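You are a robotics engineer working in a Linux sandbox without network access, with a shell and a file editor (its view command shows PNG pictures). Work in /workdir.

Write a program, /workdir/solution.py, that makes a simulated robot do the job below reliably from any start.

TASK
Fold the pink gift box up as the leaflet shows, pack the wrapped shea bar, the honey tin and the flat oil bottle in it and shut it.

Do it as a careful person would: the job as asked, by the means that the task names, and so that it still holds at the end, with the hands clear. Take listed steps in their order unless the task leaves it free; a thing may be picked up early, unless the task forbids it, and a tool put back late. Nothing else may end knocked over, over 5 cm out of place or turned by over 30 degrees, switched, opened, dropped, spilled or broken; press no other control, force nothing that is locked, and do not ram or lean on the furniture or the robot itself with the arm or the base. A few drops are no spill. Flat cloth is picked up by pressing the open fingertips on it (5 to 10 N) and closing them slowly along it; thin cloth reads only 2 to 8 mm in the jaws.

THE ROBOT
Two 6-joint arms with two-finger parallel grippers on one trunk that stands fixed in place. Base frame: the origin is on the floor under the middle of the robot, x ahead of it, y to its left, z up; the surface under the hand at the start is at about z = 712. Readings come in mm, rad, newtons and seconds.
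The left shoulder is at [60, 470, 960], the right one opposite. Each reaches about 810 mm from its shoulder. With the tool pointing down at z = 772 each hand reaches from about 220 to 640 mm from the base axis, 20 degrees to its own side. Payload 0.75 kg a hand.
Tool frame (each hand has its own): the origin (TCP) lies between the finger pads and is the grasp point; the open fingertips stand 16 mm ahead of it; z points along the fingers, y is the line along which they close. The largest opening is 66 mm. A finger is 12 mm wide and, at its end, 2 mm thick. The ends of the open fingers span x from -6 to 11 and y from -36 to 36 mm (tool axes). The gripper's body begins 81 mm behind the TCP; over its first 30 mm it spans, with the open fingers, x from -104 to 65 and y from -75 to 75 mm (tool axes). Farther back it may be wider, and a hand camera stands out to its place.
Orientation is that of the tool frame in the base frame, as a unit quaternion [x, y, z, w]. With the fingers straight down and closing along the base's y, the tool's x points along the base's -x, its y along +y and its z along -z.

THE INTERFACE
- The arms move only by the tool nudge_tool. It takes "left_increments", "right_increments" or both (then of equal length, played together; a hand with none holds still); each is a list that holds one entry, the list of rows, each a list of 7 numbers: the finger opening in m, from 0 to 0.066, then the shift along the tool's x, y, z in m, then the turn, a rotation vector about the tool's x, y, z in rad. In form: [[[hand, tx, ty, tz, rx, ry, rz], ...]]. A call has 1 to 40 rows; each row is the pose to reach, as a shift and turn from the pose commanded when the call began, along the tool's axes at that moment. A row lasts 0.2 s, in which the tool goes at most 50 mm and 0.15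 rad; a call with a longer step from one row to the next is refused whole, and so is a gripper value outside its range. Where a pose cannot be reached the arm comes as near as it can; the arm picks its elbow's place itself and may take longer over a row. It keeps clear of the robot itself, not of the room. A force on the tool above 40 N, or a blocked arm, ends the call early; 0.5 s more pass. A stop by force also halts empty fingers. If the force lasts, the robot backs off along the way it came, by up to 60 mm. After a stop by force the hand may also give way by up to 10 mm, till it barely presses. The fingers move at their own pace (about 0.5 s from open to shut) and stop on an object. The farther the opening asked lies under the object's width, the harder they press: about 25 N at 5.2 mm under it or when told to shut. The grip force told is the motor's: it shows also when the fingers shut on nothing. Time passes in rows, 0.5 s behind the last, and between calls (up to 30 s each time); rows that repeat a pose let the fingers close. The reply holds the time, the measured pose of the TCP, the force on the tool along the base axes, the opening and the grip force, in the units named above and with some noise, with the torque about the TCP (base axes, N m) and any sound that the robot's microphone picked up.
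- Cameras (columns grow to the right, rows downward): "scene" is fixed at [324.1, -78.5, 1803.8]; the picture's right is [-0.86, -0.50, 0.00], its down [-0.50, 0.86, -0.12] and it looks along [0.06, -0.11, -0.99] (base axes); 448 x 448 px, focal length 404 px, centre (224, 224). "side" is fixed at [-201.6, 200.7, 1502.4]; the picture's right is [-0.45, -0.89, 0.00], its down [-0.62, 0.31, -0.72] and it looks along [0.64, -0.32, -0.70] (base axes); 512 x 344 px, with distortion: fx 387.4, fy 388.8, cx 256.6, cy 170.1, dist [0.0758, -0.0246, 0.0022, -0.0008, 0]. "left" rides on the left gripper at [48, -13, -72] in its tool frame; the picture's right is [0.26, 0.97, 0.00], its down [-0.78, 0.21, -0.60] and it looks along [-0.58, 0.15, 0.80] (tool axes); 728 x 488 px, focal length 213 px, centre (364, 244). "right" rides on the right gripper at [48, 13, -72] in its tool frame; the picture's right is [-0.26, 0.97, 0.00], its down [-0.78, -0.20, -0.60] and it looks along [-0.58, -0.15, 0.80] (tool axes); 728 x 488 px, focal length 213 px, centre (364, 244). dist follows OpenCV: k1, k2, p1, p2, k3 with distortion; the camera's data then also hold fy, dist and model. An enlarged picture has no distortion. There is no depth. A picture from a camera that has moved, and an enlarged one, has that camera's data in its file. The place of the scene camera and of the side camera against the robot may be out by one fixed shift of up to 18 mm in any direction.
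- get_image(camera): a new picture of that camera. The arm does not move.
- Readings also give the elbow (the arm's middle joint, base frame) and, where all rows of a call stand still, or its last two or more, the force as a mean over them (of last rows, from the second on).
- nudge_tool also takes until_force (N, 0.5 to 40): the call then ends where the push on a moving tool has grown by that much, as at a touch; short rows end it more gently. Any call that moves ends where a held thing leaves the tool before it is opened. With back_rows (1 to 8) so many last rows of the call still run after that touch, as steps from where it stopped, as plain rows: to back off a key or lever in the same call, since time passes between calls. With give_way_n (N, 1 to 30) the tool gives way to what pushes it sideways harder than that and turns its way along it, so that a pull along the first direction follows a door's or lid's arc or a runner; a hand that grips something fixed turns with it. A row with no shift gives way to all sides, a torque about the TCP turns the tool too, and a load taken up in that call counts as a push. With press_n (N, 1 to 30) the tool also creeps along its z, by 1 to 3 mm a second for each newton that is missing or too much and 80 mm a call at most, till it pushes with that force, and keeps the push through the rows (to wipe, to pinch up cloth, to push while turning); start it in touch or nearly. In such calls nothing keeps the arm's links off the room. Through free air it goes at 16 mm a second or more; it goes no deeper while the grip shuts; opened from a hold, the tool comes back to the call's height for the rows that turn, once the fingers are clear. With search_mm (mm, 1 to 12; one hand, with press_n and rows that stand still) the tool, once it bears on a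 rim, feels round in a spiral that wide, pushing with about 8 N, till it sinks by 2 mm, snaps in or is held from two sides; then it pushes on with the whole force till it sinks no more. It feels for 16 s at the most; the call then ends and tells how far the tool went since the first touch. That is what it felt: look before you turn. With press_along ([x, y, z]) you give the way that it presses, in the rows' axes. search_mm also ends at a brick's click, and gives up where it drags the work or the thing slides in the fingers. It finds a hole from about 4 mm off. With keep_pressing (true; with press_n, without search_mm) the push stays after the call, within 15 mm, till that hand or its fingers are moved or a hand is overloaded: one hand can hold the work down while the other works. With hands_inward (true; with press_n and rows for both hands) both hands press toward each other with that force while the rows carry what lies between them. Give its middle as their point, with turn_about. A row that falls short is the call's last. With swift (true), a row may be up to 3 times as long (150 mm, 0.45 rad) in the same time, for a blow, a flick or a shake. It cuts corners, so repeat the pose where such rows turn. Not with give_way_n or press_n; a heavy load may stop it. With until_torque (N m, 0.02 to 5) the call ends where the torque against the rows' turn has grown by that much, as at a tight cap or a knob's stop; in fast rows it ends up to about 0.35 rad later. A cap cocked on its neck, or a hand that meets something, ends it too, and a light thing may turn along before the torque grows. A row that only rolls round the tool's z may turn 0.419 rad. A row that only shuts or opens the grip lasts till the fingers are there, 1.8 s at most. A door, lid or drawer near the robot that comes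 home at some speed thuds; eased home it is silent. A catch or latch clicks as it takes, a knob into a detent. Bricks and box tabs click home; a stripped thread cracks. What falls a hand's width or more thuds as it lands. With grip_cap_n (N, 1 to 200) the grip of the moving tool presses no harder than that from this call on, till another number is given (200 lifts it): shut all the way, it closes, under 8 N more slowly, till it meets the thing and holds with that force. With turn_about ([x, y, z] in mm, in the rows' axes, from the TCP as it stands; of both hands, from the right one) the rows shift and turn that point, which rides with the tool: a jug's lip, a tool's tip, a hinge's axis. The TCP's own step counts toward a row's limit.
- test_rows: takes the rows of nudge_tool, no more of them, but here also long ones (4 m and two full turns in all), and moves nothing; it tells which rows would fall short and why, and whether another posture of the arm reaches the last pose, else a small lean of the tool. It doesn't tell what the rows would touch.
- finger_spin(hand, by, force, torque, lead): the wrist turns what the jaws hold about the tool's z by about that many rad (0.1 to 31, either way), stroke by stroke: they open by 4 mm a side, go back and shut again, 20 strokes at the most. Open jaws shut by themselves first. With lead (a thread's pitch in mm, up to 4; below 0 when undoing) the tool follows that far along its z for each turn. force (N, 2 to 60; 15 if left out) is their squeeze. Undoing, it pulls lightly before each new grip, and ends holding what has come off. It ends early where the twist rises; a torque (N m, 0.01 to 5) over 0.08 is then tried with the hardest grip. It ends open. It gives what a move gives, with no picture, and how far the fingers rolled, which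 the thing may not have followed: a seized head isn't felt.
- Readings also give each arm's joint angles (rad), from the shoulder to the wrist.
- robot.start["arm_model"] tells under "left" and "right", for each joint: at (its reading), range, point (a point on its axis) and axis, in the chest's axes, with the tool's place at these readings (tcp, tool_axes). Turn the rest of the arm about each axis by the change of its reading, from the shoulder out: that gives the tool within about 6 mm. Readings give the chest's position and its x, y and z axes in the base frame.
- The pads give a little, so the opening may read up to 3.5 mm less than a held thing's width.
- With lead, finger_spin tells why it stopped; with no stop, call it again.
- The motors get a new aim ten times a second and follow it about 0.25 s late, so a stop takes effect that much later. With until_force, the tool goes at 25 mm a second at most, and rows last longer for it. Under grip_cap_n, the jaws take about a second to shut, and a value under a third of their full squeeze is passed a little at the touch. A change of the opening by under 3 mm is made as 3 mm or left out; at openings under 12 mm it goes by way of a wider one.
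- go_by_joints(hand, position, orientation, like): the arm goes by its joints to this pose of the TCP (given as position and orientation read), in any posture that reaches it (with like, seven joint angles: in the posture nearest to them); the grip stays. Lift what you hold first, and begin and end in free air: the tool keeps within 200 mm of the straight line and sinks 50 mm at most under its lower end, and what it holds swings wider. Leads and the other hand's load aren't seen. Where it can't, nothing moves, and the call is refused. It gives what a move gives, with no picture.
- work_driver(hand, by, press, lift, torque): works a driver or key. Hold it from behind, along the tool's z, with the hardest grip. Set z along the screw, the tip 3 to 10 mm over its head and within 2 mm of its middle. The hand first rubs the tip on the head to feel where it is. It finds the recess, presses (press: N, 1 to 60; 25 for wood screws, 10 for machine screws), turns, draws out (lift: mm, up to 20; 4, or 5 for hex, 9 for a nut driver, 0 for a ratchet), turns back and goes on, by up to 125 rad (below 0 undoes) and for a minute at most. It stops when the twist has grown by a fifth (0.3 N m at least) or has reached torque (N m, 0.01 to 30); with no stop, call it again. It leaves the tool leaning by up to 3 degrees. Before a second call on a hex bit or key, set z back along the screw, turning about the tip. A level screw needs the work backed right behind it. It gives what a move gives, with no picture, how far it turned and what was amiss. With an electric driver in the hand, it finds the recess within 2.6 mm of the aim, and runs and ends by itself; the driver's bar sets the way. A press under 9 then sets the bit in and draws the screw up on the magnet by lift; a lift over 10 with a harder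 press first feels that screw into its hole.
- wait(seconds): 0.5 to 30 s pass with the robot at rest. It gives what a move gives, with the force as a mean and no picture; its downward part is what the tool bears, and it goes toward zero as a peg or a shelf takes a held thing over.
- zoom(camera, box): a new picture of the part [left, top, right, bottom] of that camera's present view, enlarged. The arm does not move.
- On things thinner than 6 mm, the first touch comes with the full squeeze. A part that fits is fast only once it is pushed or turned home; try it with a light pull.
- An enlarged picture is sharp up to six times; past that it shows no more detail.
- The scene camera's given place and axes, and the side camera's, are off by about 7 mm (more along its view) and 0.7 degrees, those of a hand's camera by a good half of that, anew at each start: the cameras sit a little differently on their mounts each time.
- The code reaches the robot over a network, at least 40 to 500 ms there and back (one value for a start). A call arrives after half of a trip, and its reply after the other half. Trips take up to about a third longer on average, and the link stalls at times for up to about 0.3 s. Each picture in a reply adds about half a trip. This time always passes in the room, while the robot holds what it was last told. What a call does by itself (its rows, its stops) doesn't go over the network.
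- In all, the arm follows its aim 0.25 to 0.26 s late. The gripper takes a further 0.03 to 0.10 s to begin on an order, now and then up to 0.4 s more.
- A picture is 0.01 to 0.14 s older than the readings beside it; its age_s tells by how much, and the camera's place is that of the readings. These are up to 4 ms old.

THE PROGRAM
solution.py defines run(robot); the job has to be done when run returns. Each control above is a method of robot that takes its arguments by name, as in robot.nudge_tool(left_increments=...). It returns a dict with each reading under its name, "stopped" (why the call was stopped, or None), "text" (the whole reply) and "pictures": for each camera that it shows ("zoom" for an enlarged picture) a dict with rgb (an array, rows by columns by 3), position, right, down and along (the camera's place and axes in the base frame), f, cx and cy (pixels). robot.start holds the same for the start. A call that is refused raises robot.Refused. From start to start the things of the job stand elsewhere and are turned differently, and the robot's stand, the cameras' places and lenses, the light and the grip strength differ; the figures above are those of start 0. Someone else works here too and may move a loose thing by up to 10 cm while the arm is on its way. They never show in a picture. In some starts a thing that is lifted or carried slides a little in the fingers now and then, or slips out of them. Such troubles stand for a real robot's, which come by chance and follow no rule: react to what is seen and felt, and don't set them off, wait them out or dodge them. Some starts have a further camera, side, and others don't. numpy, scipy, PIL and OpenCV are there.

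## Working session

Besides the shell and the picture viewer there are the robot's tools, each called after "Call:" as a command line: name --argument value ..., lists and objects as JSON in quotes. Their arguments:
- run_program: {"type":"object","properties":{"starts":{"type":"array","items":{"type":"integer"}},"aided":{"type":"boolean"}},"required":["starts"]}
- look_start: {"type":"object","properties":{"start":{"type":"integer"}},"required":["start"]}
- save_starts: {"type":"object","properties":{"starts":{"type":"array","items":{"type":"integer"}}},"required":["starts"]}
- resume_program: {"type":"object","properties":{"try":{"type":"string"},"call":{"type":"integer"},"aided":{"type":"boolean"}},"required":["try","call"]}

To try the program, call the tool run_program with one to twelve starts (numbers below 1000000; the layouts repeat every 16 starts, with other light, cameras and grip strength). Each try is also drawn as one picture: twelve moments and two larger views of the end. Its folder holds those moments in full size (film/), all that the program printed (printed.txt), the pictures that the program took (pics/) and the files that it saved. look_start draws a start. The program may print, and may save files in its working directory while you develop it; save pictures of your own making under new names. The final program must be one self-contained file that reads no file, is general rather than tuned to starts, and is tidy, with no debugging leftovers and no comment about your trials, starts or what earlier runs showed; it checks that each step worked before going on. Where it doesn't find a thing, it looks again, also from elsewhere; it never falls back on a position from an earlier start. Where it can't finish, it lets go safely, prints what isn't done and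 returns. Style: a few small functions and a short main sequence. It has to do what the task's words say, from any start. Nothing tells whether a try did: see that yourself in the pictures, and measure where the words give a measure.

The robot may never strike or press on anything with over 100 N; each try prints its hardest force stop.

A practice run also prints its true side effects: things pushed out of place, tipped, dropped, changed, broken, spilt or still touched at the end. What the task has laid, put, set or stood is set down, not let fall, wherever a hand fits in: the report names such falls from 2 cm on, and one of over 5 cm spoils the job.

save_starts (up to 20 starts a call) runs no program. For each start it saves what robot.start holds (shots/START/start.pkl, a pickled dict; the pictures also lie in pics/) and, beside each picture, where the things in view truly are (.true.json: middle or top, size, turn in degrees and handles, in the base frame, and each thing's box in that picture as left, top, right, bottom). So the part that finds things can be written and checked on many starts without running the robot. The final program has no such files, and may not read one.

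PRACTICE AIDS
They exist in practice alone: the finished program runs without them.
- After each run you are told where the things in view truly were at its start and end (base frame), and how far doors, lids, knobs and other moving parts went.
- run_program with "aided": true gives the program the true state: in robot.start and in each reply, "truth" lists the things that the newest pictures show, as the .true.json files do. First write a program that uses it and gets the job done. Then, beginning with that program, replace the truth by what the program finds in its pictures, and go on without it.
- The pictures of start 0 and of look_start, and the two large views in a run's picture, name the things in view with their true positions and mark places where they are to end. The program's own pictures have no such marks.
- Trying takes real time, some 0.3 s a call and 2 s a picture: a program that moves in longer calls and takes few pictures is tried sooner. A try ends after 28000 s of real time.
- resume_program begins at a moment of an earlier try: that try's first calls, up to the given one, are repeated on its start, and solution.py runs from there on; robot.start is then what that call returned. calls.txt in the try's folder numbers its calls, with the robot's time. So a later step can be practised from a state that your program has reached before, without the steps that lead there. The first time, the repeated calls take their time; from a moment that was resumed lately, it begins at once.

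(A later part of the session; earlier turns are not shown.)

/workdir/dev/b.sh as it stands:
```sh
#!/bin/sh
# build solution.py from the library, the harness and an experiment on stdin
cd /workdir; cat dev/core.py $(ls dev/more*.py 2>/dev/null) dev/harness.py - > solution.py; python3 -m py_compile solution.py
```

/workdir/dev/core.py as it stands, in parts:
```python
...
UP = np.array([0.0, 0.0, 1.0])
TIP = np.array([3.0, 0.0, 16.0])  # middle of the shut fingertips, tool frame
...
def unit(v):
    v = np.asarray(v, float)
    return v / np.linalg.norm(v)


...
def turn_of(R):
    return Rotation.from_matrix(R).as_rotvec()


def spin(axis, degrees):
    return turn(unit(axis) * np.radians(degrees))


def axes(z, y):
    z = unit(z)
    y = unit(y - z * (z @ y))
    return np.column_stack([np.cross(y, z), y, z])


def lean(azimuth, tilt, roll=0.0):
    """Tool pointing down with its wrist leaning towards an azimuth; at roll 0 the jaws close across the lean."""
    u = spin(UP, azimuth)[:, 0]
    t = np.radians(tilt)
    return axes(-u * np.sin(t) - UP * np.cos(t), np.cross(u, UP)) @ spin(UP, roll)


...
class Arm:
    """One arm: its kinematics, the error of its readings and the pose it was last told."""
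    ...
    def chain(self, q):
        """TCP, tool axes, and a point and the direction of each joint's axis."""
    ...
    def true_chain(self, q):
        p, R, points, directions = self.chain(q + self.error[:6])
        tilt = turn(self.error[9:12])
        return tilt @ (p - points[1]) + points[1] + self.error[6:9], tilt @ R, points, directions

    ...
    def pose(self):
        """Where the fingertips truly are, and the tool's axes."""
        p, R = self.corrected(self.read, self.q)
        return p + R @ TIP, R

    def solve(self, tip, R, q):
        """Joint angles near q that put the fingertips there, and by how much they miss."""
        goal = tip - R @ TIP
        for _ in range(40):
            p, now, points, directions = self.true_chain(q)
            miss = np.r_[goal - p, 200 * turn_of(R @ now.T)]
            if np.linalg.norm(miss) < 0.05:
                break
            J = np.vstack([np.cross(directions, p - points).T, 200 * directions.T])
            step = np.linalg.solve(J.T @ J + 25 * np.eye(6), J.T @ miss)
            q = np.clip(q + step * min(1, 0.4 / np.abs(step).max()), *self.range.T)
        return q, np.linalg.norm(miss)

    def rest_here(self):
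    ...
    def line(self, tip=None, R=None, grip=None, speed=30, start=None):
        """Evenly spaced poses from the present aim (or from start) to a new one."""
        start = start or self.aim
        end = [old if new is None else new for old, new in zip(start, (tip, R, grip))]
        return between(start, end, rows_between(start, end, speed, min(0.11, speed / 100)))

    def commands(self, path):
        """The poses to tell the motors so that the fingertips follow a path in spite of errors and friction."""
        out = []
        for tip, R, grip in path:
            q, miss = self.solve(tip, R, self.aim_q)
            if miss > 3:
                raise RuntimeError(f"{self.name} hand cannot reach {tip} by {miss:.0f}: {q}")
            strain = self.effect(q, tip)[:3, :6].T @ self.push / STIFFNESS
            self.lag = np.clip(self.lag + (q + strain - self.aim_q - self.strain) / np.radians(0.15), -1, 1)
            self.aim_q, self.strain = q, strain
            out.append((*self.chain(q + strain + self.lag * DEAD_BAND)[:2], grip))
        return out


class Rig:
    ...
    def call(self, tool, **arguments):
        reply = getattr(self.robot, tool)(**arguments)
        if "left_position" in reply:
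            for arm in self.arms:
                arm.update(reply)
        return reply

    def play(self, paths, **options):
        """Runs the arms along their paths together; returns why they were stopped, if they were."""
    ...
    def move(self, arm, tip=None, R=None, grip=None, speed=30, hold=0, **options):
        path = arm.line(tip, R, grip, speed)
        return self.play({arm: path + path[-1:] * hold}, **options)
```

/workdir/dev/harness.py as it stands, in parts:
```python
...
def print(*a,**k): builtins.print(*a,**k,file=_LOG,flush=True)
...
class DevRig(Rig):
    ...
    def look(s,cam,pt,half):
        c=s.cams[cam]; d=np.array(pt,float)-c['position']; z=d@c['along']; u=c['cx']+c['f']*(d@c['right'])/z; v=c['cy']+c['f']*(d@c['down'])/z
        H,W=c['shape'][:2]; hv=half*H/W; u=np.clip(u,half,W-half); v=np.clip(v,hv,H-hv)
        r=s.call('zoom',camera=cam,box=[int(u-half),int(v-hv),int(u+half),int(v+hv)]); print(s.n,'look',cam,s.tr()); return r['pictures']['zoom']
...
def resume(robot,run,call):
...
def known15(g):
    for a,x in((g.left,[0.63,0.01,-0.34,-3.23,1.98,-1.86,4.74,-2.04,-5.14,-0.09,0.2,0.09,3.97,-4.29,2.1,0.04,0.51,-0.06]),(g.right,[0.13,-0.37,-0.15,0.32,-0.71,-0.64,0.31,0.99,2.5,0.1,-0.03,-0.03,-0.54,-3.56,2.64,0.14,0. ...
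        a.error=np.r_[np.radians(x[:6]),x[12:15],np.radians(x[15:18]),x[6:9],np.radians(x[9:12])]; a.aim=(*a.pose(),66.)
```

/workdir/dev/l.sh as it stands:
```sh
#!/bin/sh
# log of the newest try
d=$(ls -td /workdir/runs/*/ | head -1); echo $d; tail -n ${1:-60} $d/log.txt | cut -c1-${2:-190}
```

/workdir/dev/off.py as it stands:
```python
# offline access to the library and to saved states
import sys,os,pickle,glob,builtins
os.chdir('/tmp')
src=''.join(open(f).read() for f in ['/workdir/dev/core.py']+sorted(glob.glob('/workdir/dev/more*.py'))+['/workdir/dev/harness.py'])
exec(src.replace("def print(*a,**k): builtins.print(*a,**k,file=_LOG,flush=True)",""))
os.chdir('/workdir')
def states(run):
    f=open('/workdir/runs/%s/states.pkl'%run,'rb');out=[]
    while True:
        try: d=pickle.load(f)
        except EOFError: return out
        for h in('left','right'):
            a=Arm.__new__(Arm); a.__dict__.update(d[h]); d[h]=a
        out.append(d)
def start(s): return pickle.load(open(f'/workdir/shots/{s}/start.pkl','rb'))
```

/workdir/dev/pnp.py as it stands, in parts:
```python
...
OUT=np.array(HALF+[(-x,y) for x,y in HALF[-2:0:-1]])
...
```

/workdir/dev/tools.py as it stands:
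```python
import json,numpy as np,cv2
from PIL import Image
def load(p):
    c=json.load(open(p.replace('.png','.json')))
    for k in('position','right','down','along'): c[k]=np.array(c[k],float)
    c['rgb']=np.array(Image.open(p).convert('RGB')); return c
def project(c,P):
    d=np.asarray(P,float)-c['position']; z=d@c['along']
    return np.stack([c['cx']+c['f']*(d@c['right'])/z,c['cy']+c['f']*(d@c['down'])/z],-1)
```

View /tmp/m.png

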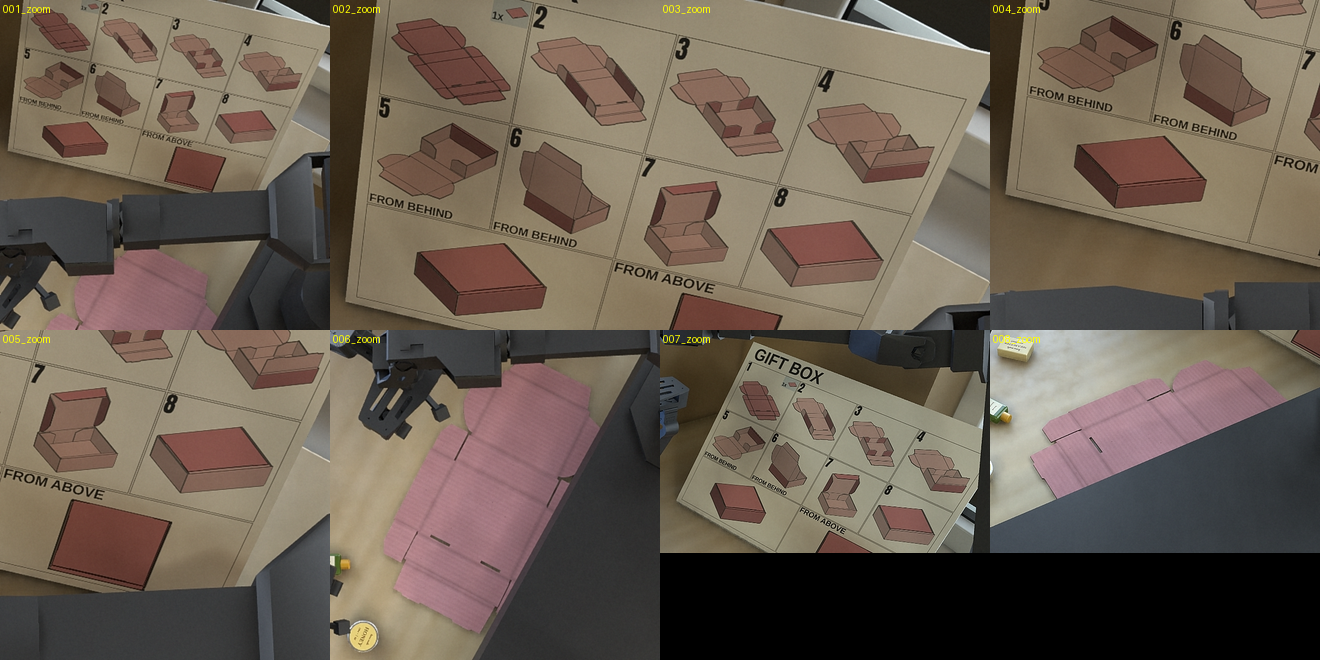

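```bash
cd /workdir; cat > dev/lay.py <<'E'
import json,glob,numpy as np,cv2,sys
sys.path.insert(0,'dev')
from pnp import OUT
def things(s):
    d={}
    for f in glob.glob(f'/workdir/shots/{s}/pics/*.true.json'):
        for t in json.load(open(f))['things']: d[t['name']]=t
    return d
def rot(a): a=np.radians(a); return np.array([[np.cos(a),-np.sin(a)],[np.sin(a),np.cos(a)]])
if __name__=='__main__':
    tiles=[]
    for s in range(16):
        im=np.full((230,350,3),255,np.uint8); k=.3
        P=lambda p:np.round(np.c_[(480-np.array(p)[:,1])*k,(760-np.array(p)[:,0])*k]).astype(np.int32)
        cv2.polylines(im,[P([(180,480),(180,-700)])],0,(0,0,0)); cv2.polylines(im,[P([(0,0),(760,0)])],0,(200,200,200))
        for y in(470,-470): cv2.circle(im,tuple(P([(60,y)])[0].tolist()),int(598*k),(200,200,200))
        for n,t in things(s).items():
            if n=='pink gift box': cv2.fillPoly(im,[P(OUT@rot(t['yaw']).T+t['centre'][:2])],(220,180,255))
            elif 'size' in t and 'centre' in t:
                c=np.array([(1,1),(1,-1),(-1,-1),(-1,1)])*np.array(t['size'][:2])/2
                col={'wrapped shea bar':(0,160,220),'honey tin':(0,220,220),'flat oil bottle':(0,140,0)}.get(n)
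                q=P(c@rot(t.get('yaw',0)).T+t['centre'][:2])
                cv2.fillPoly(im,[q],col) if col else cv2.polylines(im,[q],1,(200,80,0))
        cv2.polylines(im,[P(OUT@rot(float(sys.argv[3])).T+[float(sys.argv[1]),float(sys.argv[2])])],1,(0,0,200))
        cv2.putText(im,str(s),(5,20),0,.6,(0,0,0),2); im[-1]=0; im[:,-1]=0; tiles.append(im)
    cv2.imwrite('/tmp/m.png',np.vstack([np.hstack(tiles[i:i+4]) for i in range(0,16,4)]))
E
python3 dev/lay.py 370 -110 -165
```

```text
(no output)
```

View /tmp/m.png

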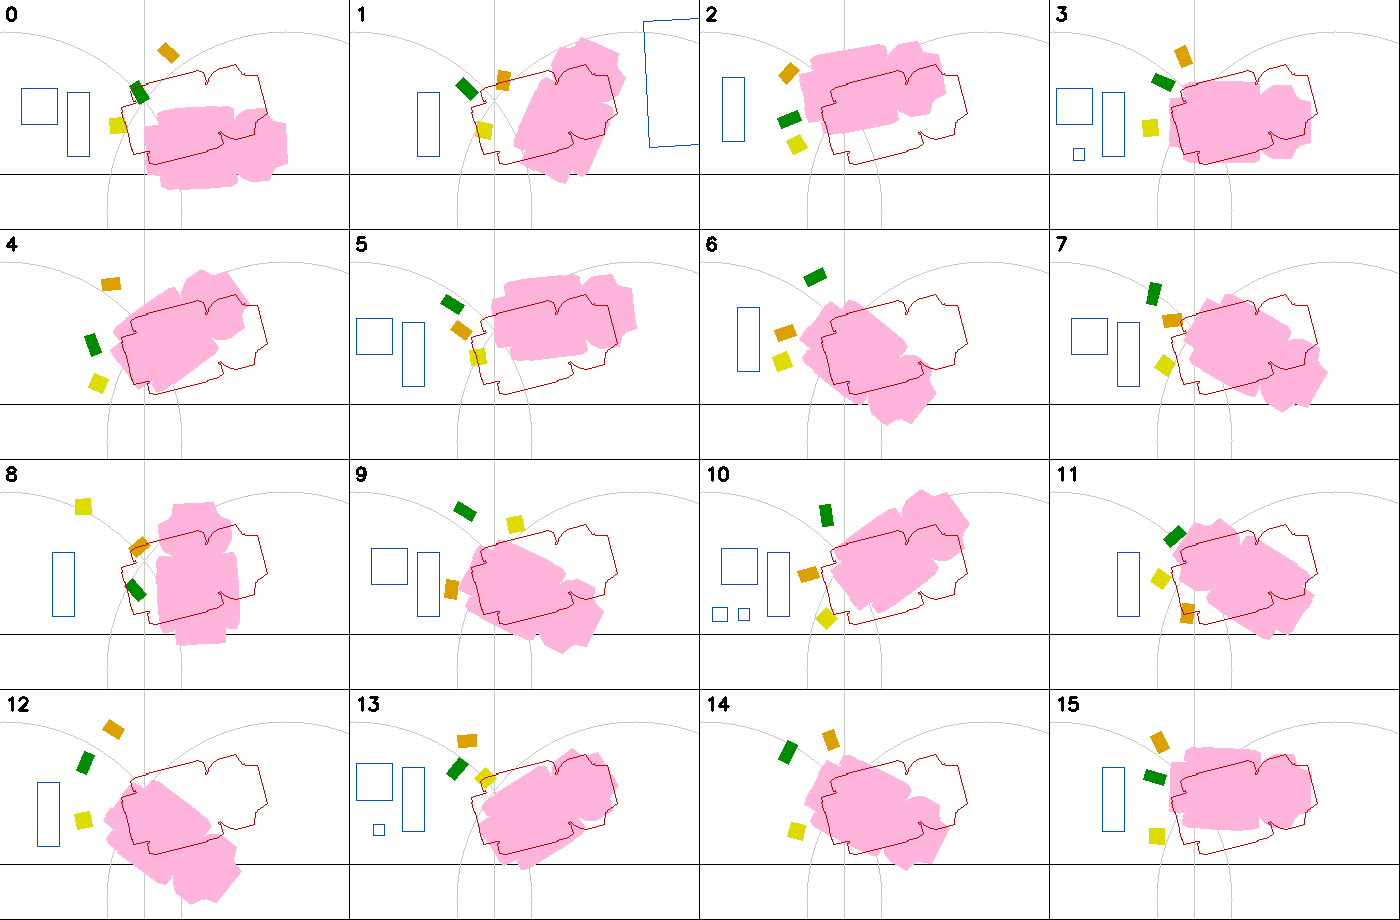

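```bash
cd /workdir; cat > dev/more1.py <<'E'


TABLE = 712.0


class Box:
    """Where the box lies: its frame has x to its right, y to its back and its origin under the base's middle."""

    def __init__(self, x, y, yaw):
        self.origin, self.yaw, self.R = np.array([x, y, TABLE]), yaw, spin(UP, yaw)

    def at(self, x, y, z=0.0):
        return self.origin + self.R @ [x, y, z]

    def way(self, x, y, z=0.0):
        return self.R @ unit([x, y, z])


def nearest(arm, R):
    """Of the two rolls that give the same grip, the one that leaves the wrist nearest to its middle."""
    options = [R, R @ spin(UP, 180)]
    return max(options, key=lambda M: M[:, 0] @ unit(arm.points[1] * [1, 1, 0] - arm.aim[0] * [1, 1, 0]))


def pinch_pose(anchor, out, R, tilt, width, grip):
    """One fingertip on the anchor, the other that far outward, the hand tilted inward."""
    swing = spin(np.cross(out, UP), tilt)
    return anchor + swing @ out * width / 2, swing @ R, grip


def stroke(rig, arm, crease, out, R, inset, angle, finish):
    """Pins the base with one fingertip and lifts the flap's edge with the other by tilting the hand."""
    anchor = crease - inset * out + 3 * UP
    first = -2.5 if angle < 5 else 0.0
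    rig.move(arm, *pinch_pose(anchor + (25 + angle / 2) * UP, out, R, first, 66, 66))
    rig.move(arm, *pinch_pose(anchor, out, R, first, 66, 66), speed=6)
    arm.push = -6 * UP
    rig.move(arm, hold=1)
    width = inset + 48.3 * np.cos(np.radians(angle))
    rig.play({arm: [pinch_pose(anchor, out, R, first, width, width - 6)] * 4}, grip_cap_n=10)
    arm.push = -15 * UP
    rise = np.sin(np.radians(angle))
    path = []
    for tilt in np.arange(2, 47, 4):
        lead = np.arcsin(min(0.75, rise + inset * np.sin(np.radians(tilt)) / 48))
        width = 48.3 * np.cos(lead) + inset * np.cos(np.radians(tilt))
        path.append(pinch_pose(anchor, out, R, tilt, width, width - 6))
    rig.play({arm: path})
    if finish:
        rig.play({arm: [pinch_pose(anchor, out, R, 46, w, w) for w in np.arange(width - 6, 12, -4)]})
        rig.play({arm: [pinch_pose(anchor, out, R, 46, 12, 6)] * 3}, grip_cap_n=14)
        rig.call("wait", seconds=3)
        width = arm.width
    arm.push = -5 * UP
    rig.play({arm: [pinch_pose(anchor, out, R, 46, w, w) for w in np.linspace(width + 3, 66, 2 + int((66 - width) / 8))]})
    arm.push = 0 * UP
    rig.move(arm, arm.aim[0] + 50 * UP)
E
dev/b.sh <<'E'
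def tbox(g):
    b=g.seen['pink gift box']; return Box(*b['centre'][:2],b['yaw'])
def run(robot):
    g=DevRig(robot); known15(g); L,R=g.arms
    g.move(L,[300,330,950])
    g.look('scene',[380,-90,713],70)
    b=tbox(g); out=b.way(1,0); M=nearest(R,axes(-UP,out))
    stroke(g,R,b.at(86.5,15),out,M,10,0,False)
    b=tbox(g)
    stroke(g,R,b.at(86.5,15),out,M,16,25,True)
    g.call('get_image',camera='side')
E
```

```text
(no output)
```

Call:
run_program --starts '[15]' --aided true

```text
start 15: the program crashed; ended at 31 s after 14 calls; force stops 0; side effects: kit box is still touched; kit box right side is still touched; picture: runs/020_start15/film.png
truly, at the start (base frame, mm): pink gift box middle [432.0, -93.0, 713.0], turned 178.0 degrees; wrapped shea bar middle [586.0, 116.0, 722.0], turned -154.0 degrees; pink gift box inside top [432.0, -94.0, 715.0], turned 178.0 degrees; honey tin middle [274.0, 125.0, 722.0], turned -2.0 degrees; flat oil bottle middle [470.0, 131.0, 721.0], turned 162.0 degrees; pink gift box right side middle [321.0, -88.0, 713.0], turned to 0.0 degrees (shut 90.0, open 0.0); pink gift box right front ear middle [325.0, 9.0, 713.0], turned to -0.0 degrees (shut 90.0, open 0.0); pink gift box right back ear middle [317.0, -183.0, 713.0], turned to 0.0 degrees (shut 90.0, open 0.0); pink gift box front wall middle [436.0, 3.0, 713.0], turned to -0.0 degrees (shut 90.0, open 0.0); pink gift box back wall middle [428.0, -188.0, 713.0], turned to -0.0 degrees (shut 90.0, open 0.0); pink gift box wall top middle [437.0, 30.0, 713.0], turned to -0.0 degrees (shut 90.0, open 0.0); pink gift box inner wall middle [438.0, 57.0, 713.0], turned to 0.0 degrees (shut 90.0, open 0.0); pink gift box right lid wing middle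 [324.0, -278.0, 713.0], turned to 0.0 degrees (shut 90.0, open 0.0); pink gift box left side middle [542.0, -97.0, 713.0], turned to 0.0 degrees (shut 90.0, open 0.0); blue dish middle [396.0, 270.0, 719.0], turned 0.0 degrees; pink gift box lid middle [424.0, -279.0, 713.0], turned to -0.0 degrees (shut 90.0, open 0.0)
truly, at the end (base frame, mm): pink gift box middle [445.0, -98.0, 713.0], turned 176.0 degrees; wrapped shea bar middle [586.0, 116.0, 722.0], turned -154.0 degrees; pink gift box inside top [445.0, -99.0, 715.0], turned 176.0 degrees; honey tin middle [274.0, 125.0, 722.0], turned -2.0 degrees; flat oil bottle middle [470.0, 131.0, 721.0], turned 162.0 degrees; pink gift box right side middle [344.0, -91.0, 733.0], turned to 54.7 degrees (shut 90.0, open 0.0); pink gift box right back ear middle [338.0, -186.0, 733.0], turned to 0.1 degrees (shut 90.0, open 0.0); pink gift box right front ear middle [351.0, 6.0, 733.0], turned to 0.5 degrees (shut 90.0, open 0.0); pink gift box back wall middle [439.0, -193.0, 713.0], turned to 0.2 degrees (shut 90.0, open 0.0); pink gift box front wall middle [451.0, -2.0, 714.0], turned to 0.1 degrees (shut 90.0, open 0.0); pink gift box wall top middle [453.0, 25.0, 714.0], turned to -0.0 degrees (shut 90.0, open 0.0); pink gift box right lid wing middle [333.0, -280.0, 714.0], turned to 1.3 degrees (shut 90.0, open 0.0); pink gift box inner wall middle [454.0, 52.0, 714.0], turned to -0.0 degrees (shut 90.0, open 0.0); pink gift box lid middle [433.0, -283.0, 714.0], turned to -0.1 degrees (shut 90.0, open 0.0); pink gift box left side middle [555.0, -105.0, 714.0], turned to -0.0 degrees (shut 90.0, open 0.0); pink gift box left back ear middle [549.0, -200.0, 714.0], turned to 0.1 degrees (shut 90.0, open 0.0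)
truly, parts that move: pink gift box right side turns from 90 (shut) to 0 (open) degrees: 0 at the start, 0 to 55.7 on the way, 54.7 at the end; pink gift box right front ear turns from 90 (shut) to 0 (open) degrees: -0 at the start, -0 to 0.5 on the way, 0.5 at the end; pink gift box right back ear turns from 90 (shut) to 0 (open) degrees: 0 at the start, 0 to 0.1 on the way, 0.1 at the end; pink gift box front wall turns from 90 (shut) to 0 (open) degrees: -0 at the start, -0 to 0.1 on the way, 0.1 at the end; pink gift box back wall turns from 90 (shut) to 0 (open) degrees: -0 at the start, -2.2 to 2 on the way, 0.2 at the end; pink gift box wall top turns from 90 (shut) to 0 (open) degrees: -0 at the start, -0 to -0 on the way, -0 at the end; pink gift box inner wall turns from 90 (shut) to 0 (open) degrees: 0 at the start, 0 to 0 on the way, -0 at the end; pink gift box right lid wing turns from 90 (shut) to 0 (open) degrees: 0 at the start, 0 to 1.3 on the way, 1.3 at the end
Traceback (most recent call last):
  File "solution.py", line 335, in run
    stroke(g,R,b.at(86.5,15),out,M,16,25,True)
    ~~~~~~^^^^^^^^^^^^^^^^^^^^^^^^^^^^^^^^^^^^
  File "solution.py", line 259, in stroke
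    rig.play({arm: [pinch_pose(anchor, out, R, 46, w, w) for w in np.arange(width - 6, 12, -4)]})
    ~~~~~~~~^^^^^^^^^^^^^^^^^^^^^^^^^^^^^^^^^^^^^^^^^^^^^^^^^^^^^^^^^^^^^^^^^^^^^^^^^^^^^^^^^^^^^
  File "solution.py", line 183, in play
    plans = {arm: arm.commands(path + path[-1:] * (count - len(path))) for arm, path in paths.items()}
                  ~~~~~~~~~~~~^^^^^^^^^^^^^^^^^^^^^^^^^^^^^^^^^^^^^^^^
  File "solution.py", line 157, in commands
    raise RuntimeError(f"{self.name} hand cannot reach {tip} by {miss:.0f}: {q}")
RuntimeError: right hand cannot reach [ 346.9 -105.6  728.4] by 4: [ 0.7  1.2  0.8  0.5  1.8 -0.9]
```

```bash
cd /workdir; dev/l.sh 50
```

```text
/workdir/runs/020_start15/
1 L 2s [ 146.  -417.5  239.4] e [-0.6  0.7  1.4] F [ 1 -2  1] w 65.9 0N (432 -93 713 y178 t0)  
2 look scene (432 -93 713 y178 t0) 
3 R 7s [109.6  15.7  25.7] e [ 0.2  0.7 -0.9] F [0 1 0] w 65.9 0N (432 -93 713 y178 t0)  
4 R 9s [109.1  15.1   3.8] e [-0.3  0.1  2.2] F [-5 -8  9] w 65.9 0N (432 -93 713 y178 t0)  
5 R 10s [109.   15.2   3.9] e [-0.5  0.2  2.3] F [ 0 -3 18] w 65.9 0N (432 -93 713 y178 t0)  
6 R 12s [106.3  15.6   3.6] e [ 1.7 -0.4  1.9] F [-5 -4 15] w 55.0 7N (431 -92 713 y178 t0)  
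7 R 16s [96.2 16.8 24.1] e [ 1.1 -1.9  1.4] F [ -7 -10  24] w 49.9 4N (432 -91 713 y177 t0) RS=55 
8 R 17s [101.3  14.8  28.8] e [-0.7 -4.1  2.1] F [5 4 4] w 65.1 0N (435 -91 713 y177 t0) RS=24 
9 R 19s [100.2  15.1  74.2] e [ 2.   0.5 -2.5] F [ 5  4 -2] w 65.5 0N (431 -95 764 y177 t4) RS=24 BW=-2 LID=-1 
10 R 21s [76.8 15.3 38.9] e [ 0.3  0.4 -1.6] F [ 3  4 -2] w 65.5 0N (404 -94 813 y177 t57) RS=24 BW=2 
11 R 24s [116.   13.7   4.8] e [-2.4 -1.5  1.8] F [-2 -4  4] w 65.5 0N (446 -98 714 y176 t0) RS=25 RW=1 
12 R 25s [115.8  13.6   4.7] e [-2.6 -1.5  1.7] F [ 1  1 14] w 65.5 0N (446 -98 714 y176 t0) RS=25 RW=1 
13 R 27s [110.6  13.4   4.8] e [-3.7 -1.5  1.8] F [-2 -3 10] w 53.4 0N (445 -98 713 y176 t0) RS=25 RW=1 
14 R 30s [102.2  12.6  22.1] e [ 1.3 -1.9  2.1] F [-5 -8 24] w 44.9 9N (445 -98 713 y176 t0) RS=54 RW=1 
```

```bash
cd /workdir; python3 - <<'E'
exec(open('dev/off.py').read())
st=start(15); a=Arm('right',st); print(np.round(a.range,2).T.tolist(), np.round(a.rest,2).tolist())
for s in (0,3,7): 
    b=Arm('right',start(s)); print(b.points[1],b.points[0], np.round(b.range,2).T.tolist()==np.round(a.range,2).T.tolist())
sh=a.points[1]
print('max tilt: rows dist, cols azimuth relative to away-from-shoulder')
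u=spin(UP,50)[:,0]
for d in(300,350,400,450,500,550,580,620,660,700):
    row=[]
    for az in(0,30,45,60,75,90,120,180):
        tip=np.r_[(sh+u*d)[:2],716]; ok=[]
        q=a.q.copy()
        q,_=a.solve(np.r_[(sh+u*450)[:2],716],lean(50+az,0,90 if az<=90 else -90),q)
        for t in range(0,61,3):
            q2,m=a.solve(tip,lean(50+az,t,90 if az<=90 else -90),q)
            if m<1 and np.min(np.minimum(q2-a.range[:,0],a.range[:,1]-q2))>.06: ok.append(t); q=q2
        row.append('%2d-%2d'%(ok[0],ok[-1]) if ok else '  -  ')
    print(d,row)
E
```

```text
[[-3.05, -1.82, 0.03, -3.05, -1.83, -3.05], [3.05, 1.22, 3.11, 3.05, 2.2, 3.05]] [0.94, 0.48, 1.37, 0.0, 1.31, 0.93]
[  60.  -469.9  960.1] [  60.  -469.9  912.1] True
[  59.9 -470.   959.8] [  59.9 -470.   911.7] True
[  59.9 -470.   960.1] [  59.9 -470.   912.1] True
max tilt: rows dist, cols azimuth relative to away-from-shoulder
300 [' 0-60', ' 0-60', '  -  ', '  -  ', '  -  ', '  -  ', ' 0-60', ' 0-60']
350 [' 0-54', ' 0-60', '  -  ', '  -  ', '  -  ', '  -  ', ' 0-60', ' 0-60']
400 [' 0-45', ' 0-48', '  -  ', '  -  ', '  -  ', '  -  ', ' 0-60', ' 0-60']
450 [' 0-33', ' 0-36', '  -  ', '  -  ', '  -  ', '  -  ', ' 0-60', ' 0-60']
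500 [' 0-21', ' 0-24', '  -  ', '  -  ', '  -  ', '  -  ', ' 0-60', ' 0-60']
550 [' 0- 6', ' 0- 9', '  -  ', '  -  ', '  -  ', '  -  ', ' 0-60', ' 0-60']
580 [' 0- 0', ' 0- 0', '  -  ', '  -  ', '  -  ', '  -  ', ' 0-60', ' 0-60']
620 ['  -  ', '  -  ', '  -  ', '  -  ', '  -  ', '  -  ', '  -  ', '12-60']
660 ['  -  ', '  -  ', '  -  ', '  -  ', '  -  ', '  -  ', '  -  ', '24-60']
700 ['  -  ', '  -  ', '  -  ', '  -  ', '  -  ', '  -  ', '  -  ', '42-60']
```

```bash
cd /workdir; python3 - <<'E'
s=open('dev/core.py').read()
s=s.replace("""            q = np.clip(q + step * min(1, 0.4 / np.abs(step).max()), *self.range.T)
        return q, np.linalg.norm(miss)
""","""            q = q + step * min(1, 0.4 / np.abs(step).max())
        return q, np.linalg.norm(miss)

    def posture(self, tip, R):
        \"\"\"Joint angles for a pose, elbow up and with the wrist unwound.\"\"\"
        away = tip - 216 * R[:, 2] - self.points[1]
        ahead = self.tcp - self.points[1]
        waist = self.rest[0] + np.arctan2(away[1], away[0]) - np.arctan2(ahead[1], ahead[0])
        q = np.array([waist, 0.6, 1.2, 0.0, 1.2, 0.0])
        q[5] = turn_of(self.chain(q)[1].T @ R)[2] * np.sign(self.axes[5] @ self.tool[:, 2])
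        q = self.solve(tip, R, q)[0]
        return (q + np.pi) % (2 * np.pi) - np.pi

    def room(self, path):
        \"\"\"How far, in rad, a path keeps from the ends of the joints' ranges; below zero if it is out of reach.\"\"\"
        q, least = self.posture(*path[0][:2]), np.inf
        for tip, R, _ in path:
            q, miss = self.solve(tip, R, q)
            least = min(least, (q - self.range[:, 0]).min(), (self.range[:, 1] - q).min(), q[4], q[2] - 0.25, 1 - miss)
        return least
""")
s=s.replace("""            if miss > 3:
""","""            if miss > 3 or (q < self.range[:, 0]).any() or (q > self.range[:, 1]).any():
""")
open('dev/core.py','w').write(s)
exec(open('dev/off.py').read())
st=start(15); a=Arm('right',st); sh=a.points[1]; print(a.axes[0],a.axes[5]@a.tool[:,2])
u=spin(UP,50)[:,0]
for z in(716,760):
  for d in(300,350,400,450,500,550,580,620,660,700):
    row=[]
    for az in(0,30,45,60,75,90,120,150,180):
        tip=np.r_[(sh+u*d)[:2],z]
        ok=[t for t in range(0,61,3) if max(a.room([(tip,lean(50+az,t,r),0)]) for r in(90,-90))>.05]
        row.append('%2d-%2d'%(ok[0],ok[-1]) if ok else '  -  ')
    print(d,row)
E
```

```text
[0. 0. 1.] 0.9999996848252709
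300 [' 0-60', ' 0-60', ' 0-60', ' 0-60', ' 0-60', ' 0-60', ' 0-60', ' 0-60', ' 0-12']
350 [' 0-57', ' 0-60', ' 0-60', ' 0-60', ' 0-60', ' 0-60', ' 0-60', ' 0-60', ' 0-15']
400 [' 0-45', ' 0-48', ' 0-54', ' 0-60', ' 0-60', ' 0-60', ' 0-60', ' 0-60', ' 0-21']
450 [' 0-33', ' 0-36', ' 0-42', ' 0-48', ' 0-57', ' 0-60', ' 0-60', ' 0-60', ' 0-24']
500 [' 0-21', ' 0-24', ' 0-27', ' 0-33', ' 0-45', ' 0-57', ' 0-60', ' 0-60', ' 0-27']
550 [' 0- 9', ' 0- 9', ' 0-12', ' 0-15', ' 0-24', ' 0-39', ' 0-60', ' 0-60', ' 0-33']
580 [' 0- 0', ' 0- 0', ' 0- 0', ' 0- 3', ' 0- 6', ' 0-18', ' 0-60', ' 0-60', ' 0-36']
620 ['  -  ', '  -  ', '  -  ', '  -  ', '  -  ', '  -  ', '24-45', '12-60', '12-39']
660 ['  -  ', '  -  ', '  -  ', '  -  ', '  -  ', '  -  ', '  -  ', '27-60', '24-42']
700 ['  -  ', '  -  ', '  -  ', '  -  ', '  -  ', '  -  ', '  -  ', '  -  ', '39-48']
300 [' 0-60', ' 0-60', ' 0-60', ' 0-60', ' 0-60', ' 0-60', ' 0-60', ' 0-60', ' 0-18']
350 [' 0-60', ' 0-60', ' 0-60', ' 0-60', ' 0-60', ' 0-60', ' 0-60', ' 0-60', ' 0-21']
400 [' 0-51', ' 0-54', ' 0-60', ' 0-60', ' 0-60', ' 0-60', ' 0-60', ' 0-60', ' 0-24']
450 [' 0-36', ' 0-42', ' 0-48', ' 0-57', ' 0-60', ' 0-60', ' 0-60', ' 0-60', ' 0-27']
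500 [' 0-24', ' 0-27', ' 0-33', ' 0-39', ' 0-51', ' 0-60', ' 0-60', ' 0-60', ' 0-30']
550 [' 0-12', ' 0-12', ' 0-15', ' 0-21', ' 0-33', ' 0-48', ' 0-60', ' 0-60', ' 0-36']
580 [' 0- 3', ' 0- 3', ' 0- 6', ' 0- 9', ' 0-15', ' 0-30', ' 0-60', ' 0-60', ' 0-39']
620 ['  -  ', '  -  ', '  -  ', '  -  ', '  -  ', '  -  ', '15-60', ' 9-60', ' 9-42']
660 ['  -  ', '  -  ', '  -  ', '  -  ', '  -  ', '  -  ', '  -  ', '21-60', '18-45']
700 ['  -  ', '  -  ', '  -  ', '  -  ', '  -  ', '  -  ', '  -  ', '39-60', '33-51']
```

```bash
cd /workdir; python3 - <<'E'
s=open('dev/core.py').read()
s=s.replace("q[4], q[2] - 0.25, 1 - miss)","q[4] - 0.2, q[2] - 0.25, 1 - miss)")
s+='''
    def travel(self, arm, tip, R, grip=None, over=None):
        """Goes up, across at a safe height while the wrist turns the way its joints allow, and down to a pose."""
        over = max(arm.aim[0][2], tip[2]) if over is None else over
        start, end = np.r_[arm.aim[0][:2], max(over, arm.aim[0][2])], np.r_[tip[:2], max(over, tip[2])]
        grip = arm.aim[2] if grip is None else grip
        path = arm.line(start)
        q0, q1 = arm.solve(start, arm.aim[1], arm.aim_q)[0], arm.posture(end, R)
        steps = int(max(np.linalg.norm(end - start) / 35, np.abs(q1 - q0).max() / 0.12)) + 1
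        for t in np.arange(1, steps + 1) / steps:
            p, M = arm.true_chain(q0 + (q1 - q0) * t)[:2]
            p = p + M @ TIP
            path.append((np.r_[p[:2], max(p[2], min(start[2], end[2]))], M, grip))
        return self.play({arm: path + arm.line(tip, R, start=path[-1], speed=20)})
'''
open('dev/core.py','w').write(s)
E
cat > dev/more1.py <<'E'


TABLE = 712.0
FLIP = spin(UP, 180)


class Box:
    """Where the box lies: its frame has x to its right, y to its back and its origin under the base's middle."""

    def __init__(self, x, y, yaw):
        self.origin, self.yaw, self.R = np.array([x, y, TABLE]), yaw, spin(UP, yaw)

    def at(self, x, y, z=0.0):
        return self.origin + self.R @ [x, y, z]

    def way(self, x, y, z=0.0):
        return self.R @ unit([x, y, z])


def rolled(path, roll):
    return [(tip, R @ roll, grip) for tip, R, grip in path]


def best_roll(arm, path):
    """Of the two rolls that give the same grip, the one that leaves the joints more room."""
    return max((np.eye(3), FLIP), key=lambda roll: arm.room(rolled(path, roll)))


def pinch_pose(anchor, out, R, tilt, width, grip):
    """One fingertip on the anchor, the other that far outward, the hand tilted inward."""
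    swing = spin(np.cross(out, UP), tilt)
    return anchor + swing @ out * width / 2 + 2 * np.sin(np.radians(tilt)) * UP, swing @ R, grip


def touch(rig, arm, pose):
    """Lowers the hand onto what lies at that pose; returns how much higher it was met."""
    tip, R, grip = pose
    rig.move(arm, tip + 7 * UP, R, grip, speed=15)
    arm.push = -3 * UP
    rig.move(arm, tip, speed=4, hold=1)
    return arm.pose()[0][2] - tip[2]


def stroke(rig, arm, crease, out, inset, angle, finish, squeeze=9, press=12):
    """Pins the base with one fingertip and lifts the flap's edge with the other by tilting the hand."""
    anchor = crease - inset * out + 3 * UP
    R = axes(-UP, out)
    R = R @ best_roll(arm, [pinch_pose(anchor, out, R, tilt, 50, 50) for tilt in range(0, 47, 9)])
    first = -2.0 if angle < 5 else 0.0
    rig.travel(arm, *pinch_pose(anchor + (20 + angle / 2) * UP, out, R, first, 66, 66))
    anchor = anchor + touch(rig, arm, pinch_pose(anchor, out, R, first, 66, 66)) * UP
    arm.push = -8 * UP
    width = inset + 47.5 * np.cos(np.radians(angle))
    rig.play({arm: [pinch_pose(anchor, out, R, first, width, width - 6)] * 4}, grip_cap_n=squeeze)
    arm.push = -press * UP
    rise = np.sin(np.radians(angle))
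    path = []
    for tilt in np.arange(2, 47, 5.5):
        lead = np.arcsin(min(0.75, rise + inset * np.sin(np.radians(tilt)) / 48))
        width = 47.5 * np.cos(lead) + inset * np.cos(np.radians(tilt))
        path.append(pinch_pose(anchor, out, R, tilt, width, width - 6))
    rig.play({arm: path})
    if finish:
        rig.play({arm: [pinch_pose(anchor, out, R, 46, w, w) for w in np.arange(width - 6, 12, -4)]})
        rig.play({arm: [pinch_pose(anchor, out, R, 46, 12, 6)] * 3}, grip_cap_n=14)
        rig.call("wait", seconds=3)
    width = arm.width
    arm.push = -3 * UP
    rig.play({arm: [pinch_pose(anchor, out, R, 46, w, w) for w in np.linspace(width + 3, 66, 2 + int((66 - width) / 8))]})
    arm.push = 0 * UP
    rig.move(arm, arm.aim[0] - 30 * arm.aim[1][:, 2] + 10 * UP)


def drag(rig, arm, start, end):
    R = axes(-UP, np.cross(UP, unit(end - start)))
    R = R @ best_roll(arm, [(start, R, 66), (end, R, 66)])
    rig.travel(arm, start + 30 * UP, R, 66)
    rise = touch(rig, arm, (start, R, 66))
    arm.push = -6 * UP
    rig.move(arm, end + rise * UP, speed=12, hold=1)
    arm.push = 0 * UP
    rig.move(arm, arm.pose()[0] + 40 * UP)
E
cat >> dev/harness.py <<'E'
def tbox(g):
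    b=g.seen['pink gift box']; return Box(*b['centre'][:2],b['yaw'])
E
dev/b.sh <<'E'
def run(robot):
    g=DevRig(robot); known15(g); L,R=g.arms
    g.move(L,[300,330,950])
    g.look('scene',[380,-90,713],70)
    b=tbox(g)
    drag(g,R,b.at(0,40,3),b.at(0,40,3)+[-45,-80,0])
    for s in(-1,1):
        b=tbox(g); out=b.way(s,0)
        stroke(g,R,b.at(86.5*s,15),out,13,0,False)
        b=tbox(g)
        stroke(g,R,b.at(86.5*s,15),out,17,25,True)
    g.call('get_image',camera='side')
E
```

```text
(no output)
```

Call:
run_program --starts '[15]' --aided true

```text
start 15: the program ran to its end; ended at 97 s after 42 calls; force stops 0; side effects: none; picture: runs/021_start15/film.png
truly, at the start (base frame, mm): pink gift box middle [432.0, -93.0, 713.0], turned 178.0 degrees; wrapped shea bar middle [586.0, 116.0, 722.0], turned -154.0 degrees; pink gift box inside top [432.0, -94.0, 715.0], turned 178.0 degrees; honey tin middle [274.0, 125.0, 722.0], turned -2.0 degrees; flat oil bottle middle [470.0, 131.0, 721.0], turned 162.0 degrees; pink gift box right side middle [321.0, -88.0, 713.0], turned to 0.0 degrees (shut 90.0, open 0.0); pink gift box right front ear middle [325.0, 9.0, 713.0], turned to -0.0 degrees (shut 90.0, open 0.0); pink gift box right back ear middle [317.0, -183.0, 713.0], turned to 0.0 degrees (shut 90.0, open 0.0); pink gift box front wall middle [436.0, 3.0, 713.0], turned to -0.0 degrees (shut 90.0, open 0.0); pink gift box back wall middle [428.0, -188.0, 713.0], turned to -0.0 degrees (shut 90.0, open 0.0); pink gift box wall top middle [437.0, 30.0, 713.0], turned to -0.0 degrees (shut 90.0, open 0.0); pink gift box inner wall middle [438.0, 57.0, 713.0], turned to 0.0 degrees (shut 90.0, open 0.0); pink gift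 box right lid wing middle [324.0, -278.0, 713.0], turned to 0.0 degrees (shut 90.0, open 0.0); pink gift box left side middle [542.0, -97.0, 713.0], turned to 0.0 degrees (shut 90.0, open 0.0); blue dish middle [396.0, 270.0, 719.0], turned 0.0 degrees; pink gift box lid middle [424.0, -279.0, 713.0], turned to -0.0 degrees (shut 90.0, open 0.0)
truly, at the end (base frame, mm): pink gift box middle [459.0, -152.0, 714.0], turned 176.0 degrees; wrapped shea bar middle [586.0, 116.0, 722.0], turned -154.0 degrees; pink gift box inside top [459.0, -153.0, 715.0], turned 176.0 degrees; honey tin middle [274.0, 125.0, 722.0], turned -2.0 degrees; flat oil bottle middle [470.0, 131.0, 721.0], turned 162.0 degrees; pink gift box right side middle [351.0, -144.0, 723.0], turned to 22.2 degrees (shut 90.0, open 0.0); pink gift box right back ear middle [345.0, -239.0, 723.0], turned to 0.2 degrees (shut 90.0, open 0.0); pink gift box right front ear middle [357.0, -47.0, 723.0], turned to 0.3 degrees (shut 90.0, open 0.0); pink gift box back wall middle [453.0, -247.0, 714.0], turned to -0.1 degrees (shut 90.0, open 0.0); pink gift box front wall middle [466.0, -56.0, 714.0], turned to -0.1 degrees (shut 90.0, open 0.0); pink gift box wall top middle [467.0, -29.0, 713.0], turned to 0.1 degrees (shut 90.0, open 0.0); pink gift box right lid wing middle [347.0, -334.0, 714.0], turned to 0.9 degrees (shut 90.0, open 0.0); pink gift box inner wall middle [469.0, -2.0, 714.0], turned to 0.1 degrees (shut 90.0, open 0.0); pink gift box lid middle [447.0, -338.0, 713.0], turned to 0.1 degrees (shut 90.0, open 0.0); pink gift box left side middle [570.0, -159.0, 714.0], turned to -0.0 degrees (shut 90.0, open 0.0); pink gift box left back ear middle [563.0, -254.0, 714.0], turned to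 0.2 degrees (shut 90.0, open 0.0)
truly, parts that move: pink gift box right side turns from 90 (shut) to 0 (open) degrees: 0 at the start, 0 to 57.3 on the way, 22.2 at the end; pink gift box right front ear turns from 90 (shut) to 0 (open) degrees: -0 at the start, -0 to 0.4 on the way, 0.3 at the end; pink gift box right back ear turns from 90 (shut) to 0 (open) degrees: 0 at the start, 0 to 0.2 on the way, 0.2 at the end; pink gift box front wall turns from 90 (shut) to 0 (open) degrees: -0 at the start, -0.1 to 0.6 on the way, -0.1 at the end; pink gift box back wall turns from 90 (shut) to 0 (open) degrees: -0 at the start, -1 to 1.5 on the way, -0.1 at the end; pink gift box wall top turns from 90 (shut) to 0 (open) degrees: -0 at the start, -0 to 0.1 on the way, 0.1 at the end; pink gift box inner wall turns from 90 (shut) to 0 (open) degrees: 0 at the start, 0 to 0.1 on the way, 0.1 at the end; pink gift box right lid wing turns from 90 (shut) to 0 (open) degrees: 0 at the start, 0 to 0.9 on the way, 0.9 at the end
```

```bash
cd /workdir; dev/l.sh 60
```

```text
/workdir/runs/021_start15/
1 L 2s [ 145.8 -417.6  239.5] e [-0.8  0.5  1.5] F [ 1 -2  1] w 65.9 0N (432 -93 713 y178 t0)  
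2 look scene (432 -93 713 y178 t0) 
3 R 8s [ 1.8 41.9 30.9] e [ 1.8  1.9 -2.1] F [0 1 0] w 65.9 0N (432 -93 713 y178 t0)  
4 R 9s [ 3.1 42.2  7. ] e [ 3.1  2.2 -3. ] F [-4 -3  1] w 65.9 0N (432 -93 713 y178 t0)  
5 R 11s [ 2.7 42.3  4.6] e [1.7 1.2 1.6] F [-6 -6 13] w 65.9 0N (433 -92 713 y178 t0)  
6 R 14s [15.7 65.9  4.8] e [ 2.5 -4.4  0.2] F [3 4 3] w 65.9 0N (400 -143 714 y179 t0)  
7 R 15s [16.6 63.2 44. ] e [ 2.  -1.6 -0.8] F [ 0  0 -1] w 65.9 0N (399 -144 714 y179 t0)  
8 R 18s [-105.3   12.6   19.6] e [ 1.2 -2.4 -2.2] F [-5 -3  2] w 65.9 0N (399 -144 714 y179 t0)  
9 R 19s [-105.8   12.4    6.5] e [ 0.7 -2.6 -2.3] F [-3 -3  1] w 65.9 0N (399 -144 714 y179 t0)  
10 R 21s [-106.3   12.3    2.7] e [ 0.2 -2.7  0.9] F [-5 -3  8] w 65.9 0N (399 -144 713 y179 t0)  
11 R 23s [-103.1   13.     2.9] e [-1.4 -3.1  0.1] F [ 6  3 13] w 61.2 9N (401 -143 713 y179 t0) LS=0 
12 R 26s [-90.3  11.8  22.5] e [ 3.8 -1.5 -2.8] F [-1  0 16] w 47.6 0N (398 -144 713 y178 t0)  
13 R 28s [-96.5  10.7  29.5] e [ 1.2 -2.6  0.5] F [-1 -1  0] w 65.9 0N (398 -144 713 y178 t0)  
14 R 29s [-76.   13.   56.1] e [ 0.1 -0.7 -3.8] F [ 2  3 -3] w 65.9 0N (398 -144 713 y178 t0)  
15 R 34s [-97.2  14.4  29.8] e [ 5.3 -0.3 -5.7] F [-3 -2  1] w 65.9 0N (398 -144 713 y178 t0)  
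16 R 35s [-99.6  12.6   8. ] e [ 2.9 -2.2 -2. ] F [-4 -2  2] w 65.9 0N (398 -144 713 y178 t0)  
17 R 36s [-100.6   12.3    4.3] e [ 1.9 -2.4  1.3] F [-7 -4 10] w 65.5 0N (398 -144 714 y178 t0)  
18 R 38s [-99.7  12.3   4.3] e [-0.2 -2.5 -0. ] F [ 4  2 12] w 55.4 3N (398 -144 713 y178 t0)  
19 R 41s [-84.8  12.1  19.6] e [ 1.9 -0.9 -2.9] F [ 1  1 13] w 39.4 0N (397 -146 713 y178 t0)  
20 R 44s [-75.5  13.3   9.3] e [-1.7  0.1 -0.9] F [ 2  1 16] w 10.9 0N (398 -146 713 y178 t0)  
21 R 46s [-73.7  12.4   6.9] e [-0.1  0.1 -3.1] F [ 4  1 13] w 4.3 0N (398 -147 713 y178 t0)  
23 R 52s [-90.3   8.9  29.4] e [ 2. -4. -0.] F [0 0 0] w 65.5 0N (398 -146 713 y178 t0)  
24 R 54s [-69.4  11.8  59.2] e [ 1.4 -1.5 -1.1] F [ 2  2 -3] w 65.9 0N (398 -146 713 y178 t0)  
25 R 62s [107.3  14.3  20.3] e [ 0.9 -0.7 -1.4] F [0 0 1] w 65.9 0N (398 -146 713 y178 t0)  
26 R 64s [106.7  15.3   7.8] e [ 0.2  0.3 -1. ] F [-2 -2  2] w 65.9 0N (398 -146 713 y178 t0)  
27 R 65s [106.   14.7   3.6] e [-0.4 -0.3  1.8] F [-4 -5 12] w 65.5 0N (398 -146 713 y178 t0)  
28 R 67s [103.1  14.3   4. ] e [ 0.4 -0.6  0.3] F [-5 -3 14] w 60.5 9N (397 -146 713 y178 t0) RS=0 
29 R 70s [94.3 13.8 24.8] e [ 2.4 -1.2 -1.5] F [-7 -6 18] w 50.7 4N (397 -146 713 y178 t0) RS=57 
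30 R 71s [104.3  14.2  29.1] e [ 0.2 -3.9 -0.9] F [4 3 1] w 65.9 0N (406 -145 714 y177 t0) RS=24 
31 R 73s [103.6  14.4  58.7] e [-0.1 -0.4 -2.2] F [ 1  1 -2] w 65.9 0N (427 -149 747 y177 t3) RS=24 BW=-1 
32 R 76s [79.2 13.2 34.9] e [-0.6 -0.5 -0.6] F [2 1 3] w 65.9 0N (404 -148 811 y178 t57) RS=25 BW=1 
33 R 77s [120.4  12.8   9.3] e [-0.1 -0.6 -0.7] F [-1 -1  1] w 65.9 0N (445 -154 714 y176 t0) RS=25 FW=0 RW=0 
34 R 79s [118.9  12.3   4.7] e [-1.6 -1.   1.7] F [-2 -4 10] w 65.5 0N (445 -154 713 y176 t0) RS=22 FW=0 RW=0 
35 R 81s [112.5  12.7   5. ] e [-3.  -1.3  0.3] F [ 0 -2 11] w 53.0 0N (443 -153 713 y176 t0) RS=22 RW=0 
36 R 84s [99.6 11.7 20.1] e [-1.1 -1.8 -2.8] F [-3 -4 15] w 40.2 0N (442 -153 713 y176 t0) RS=22 RW=0 
37 R 87s [90.8 11.2  9.8] e [ 2.9 -1.8 -0.9] F [-8 -6 18] w 10.5 0N (441 -153 713 y176 t0) RS=22 RW=0 
38 R 88s [87.8 11.2  7. ] e [ 1.2 -1.8 -3.5] F [-4 -3 13] w 3.5 0N (440 -153 713 y176 t0) RS=22 RW=0 
40 R 95s [110.3  11.5  29. ] e [-1.  -3.5 -0.9] F [4 3 1] w 65.9 0N (446 -152 713 y176 t0) RS=22 RW=0 
41 R 96s [104.2  13.3  56.3] e [ 1.5 -1.9 -4.4] F [ 0  0 -1] w 65.9 0N (459 -152 714 y176 t0) RS=22 RW=0 
```

```bash
cd /workdir; dev/b.sh <<'E'
def run(robot):
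    g=resume(robot,'021_start15',29); L,R=g.arms
    def z(): 
        g.call('zoom',camera='right',box=[230,150,500,331])
    z()
    b=tbox(g); out=b.way(1,0); p,M,_=R.aim; y=M[:,1]*np.sign(M[:,1]@out); w=R.width
    R.push=-3*UP
    g.play({R:[(p+y*(v-w)/2,M,v) for v in np.linspace(w+3,66,3)]})
    z()
    R.push=0*UP
    g.move(R,R.aim[0]-10*M[:,2])
    z()
    g.move(R,R.aim[0]-20*M[:,2]+10*UP)
    z()
E
```

```text
(no output)
```

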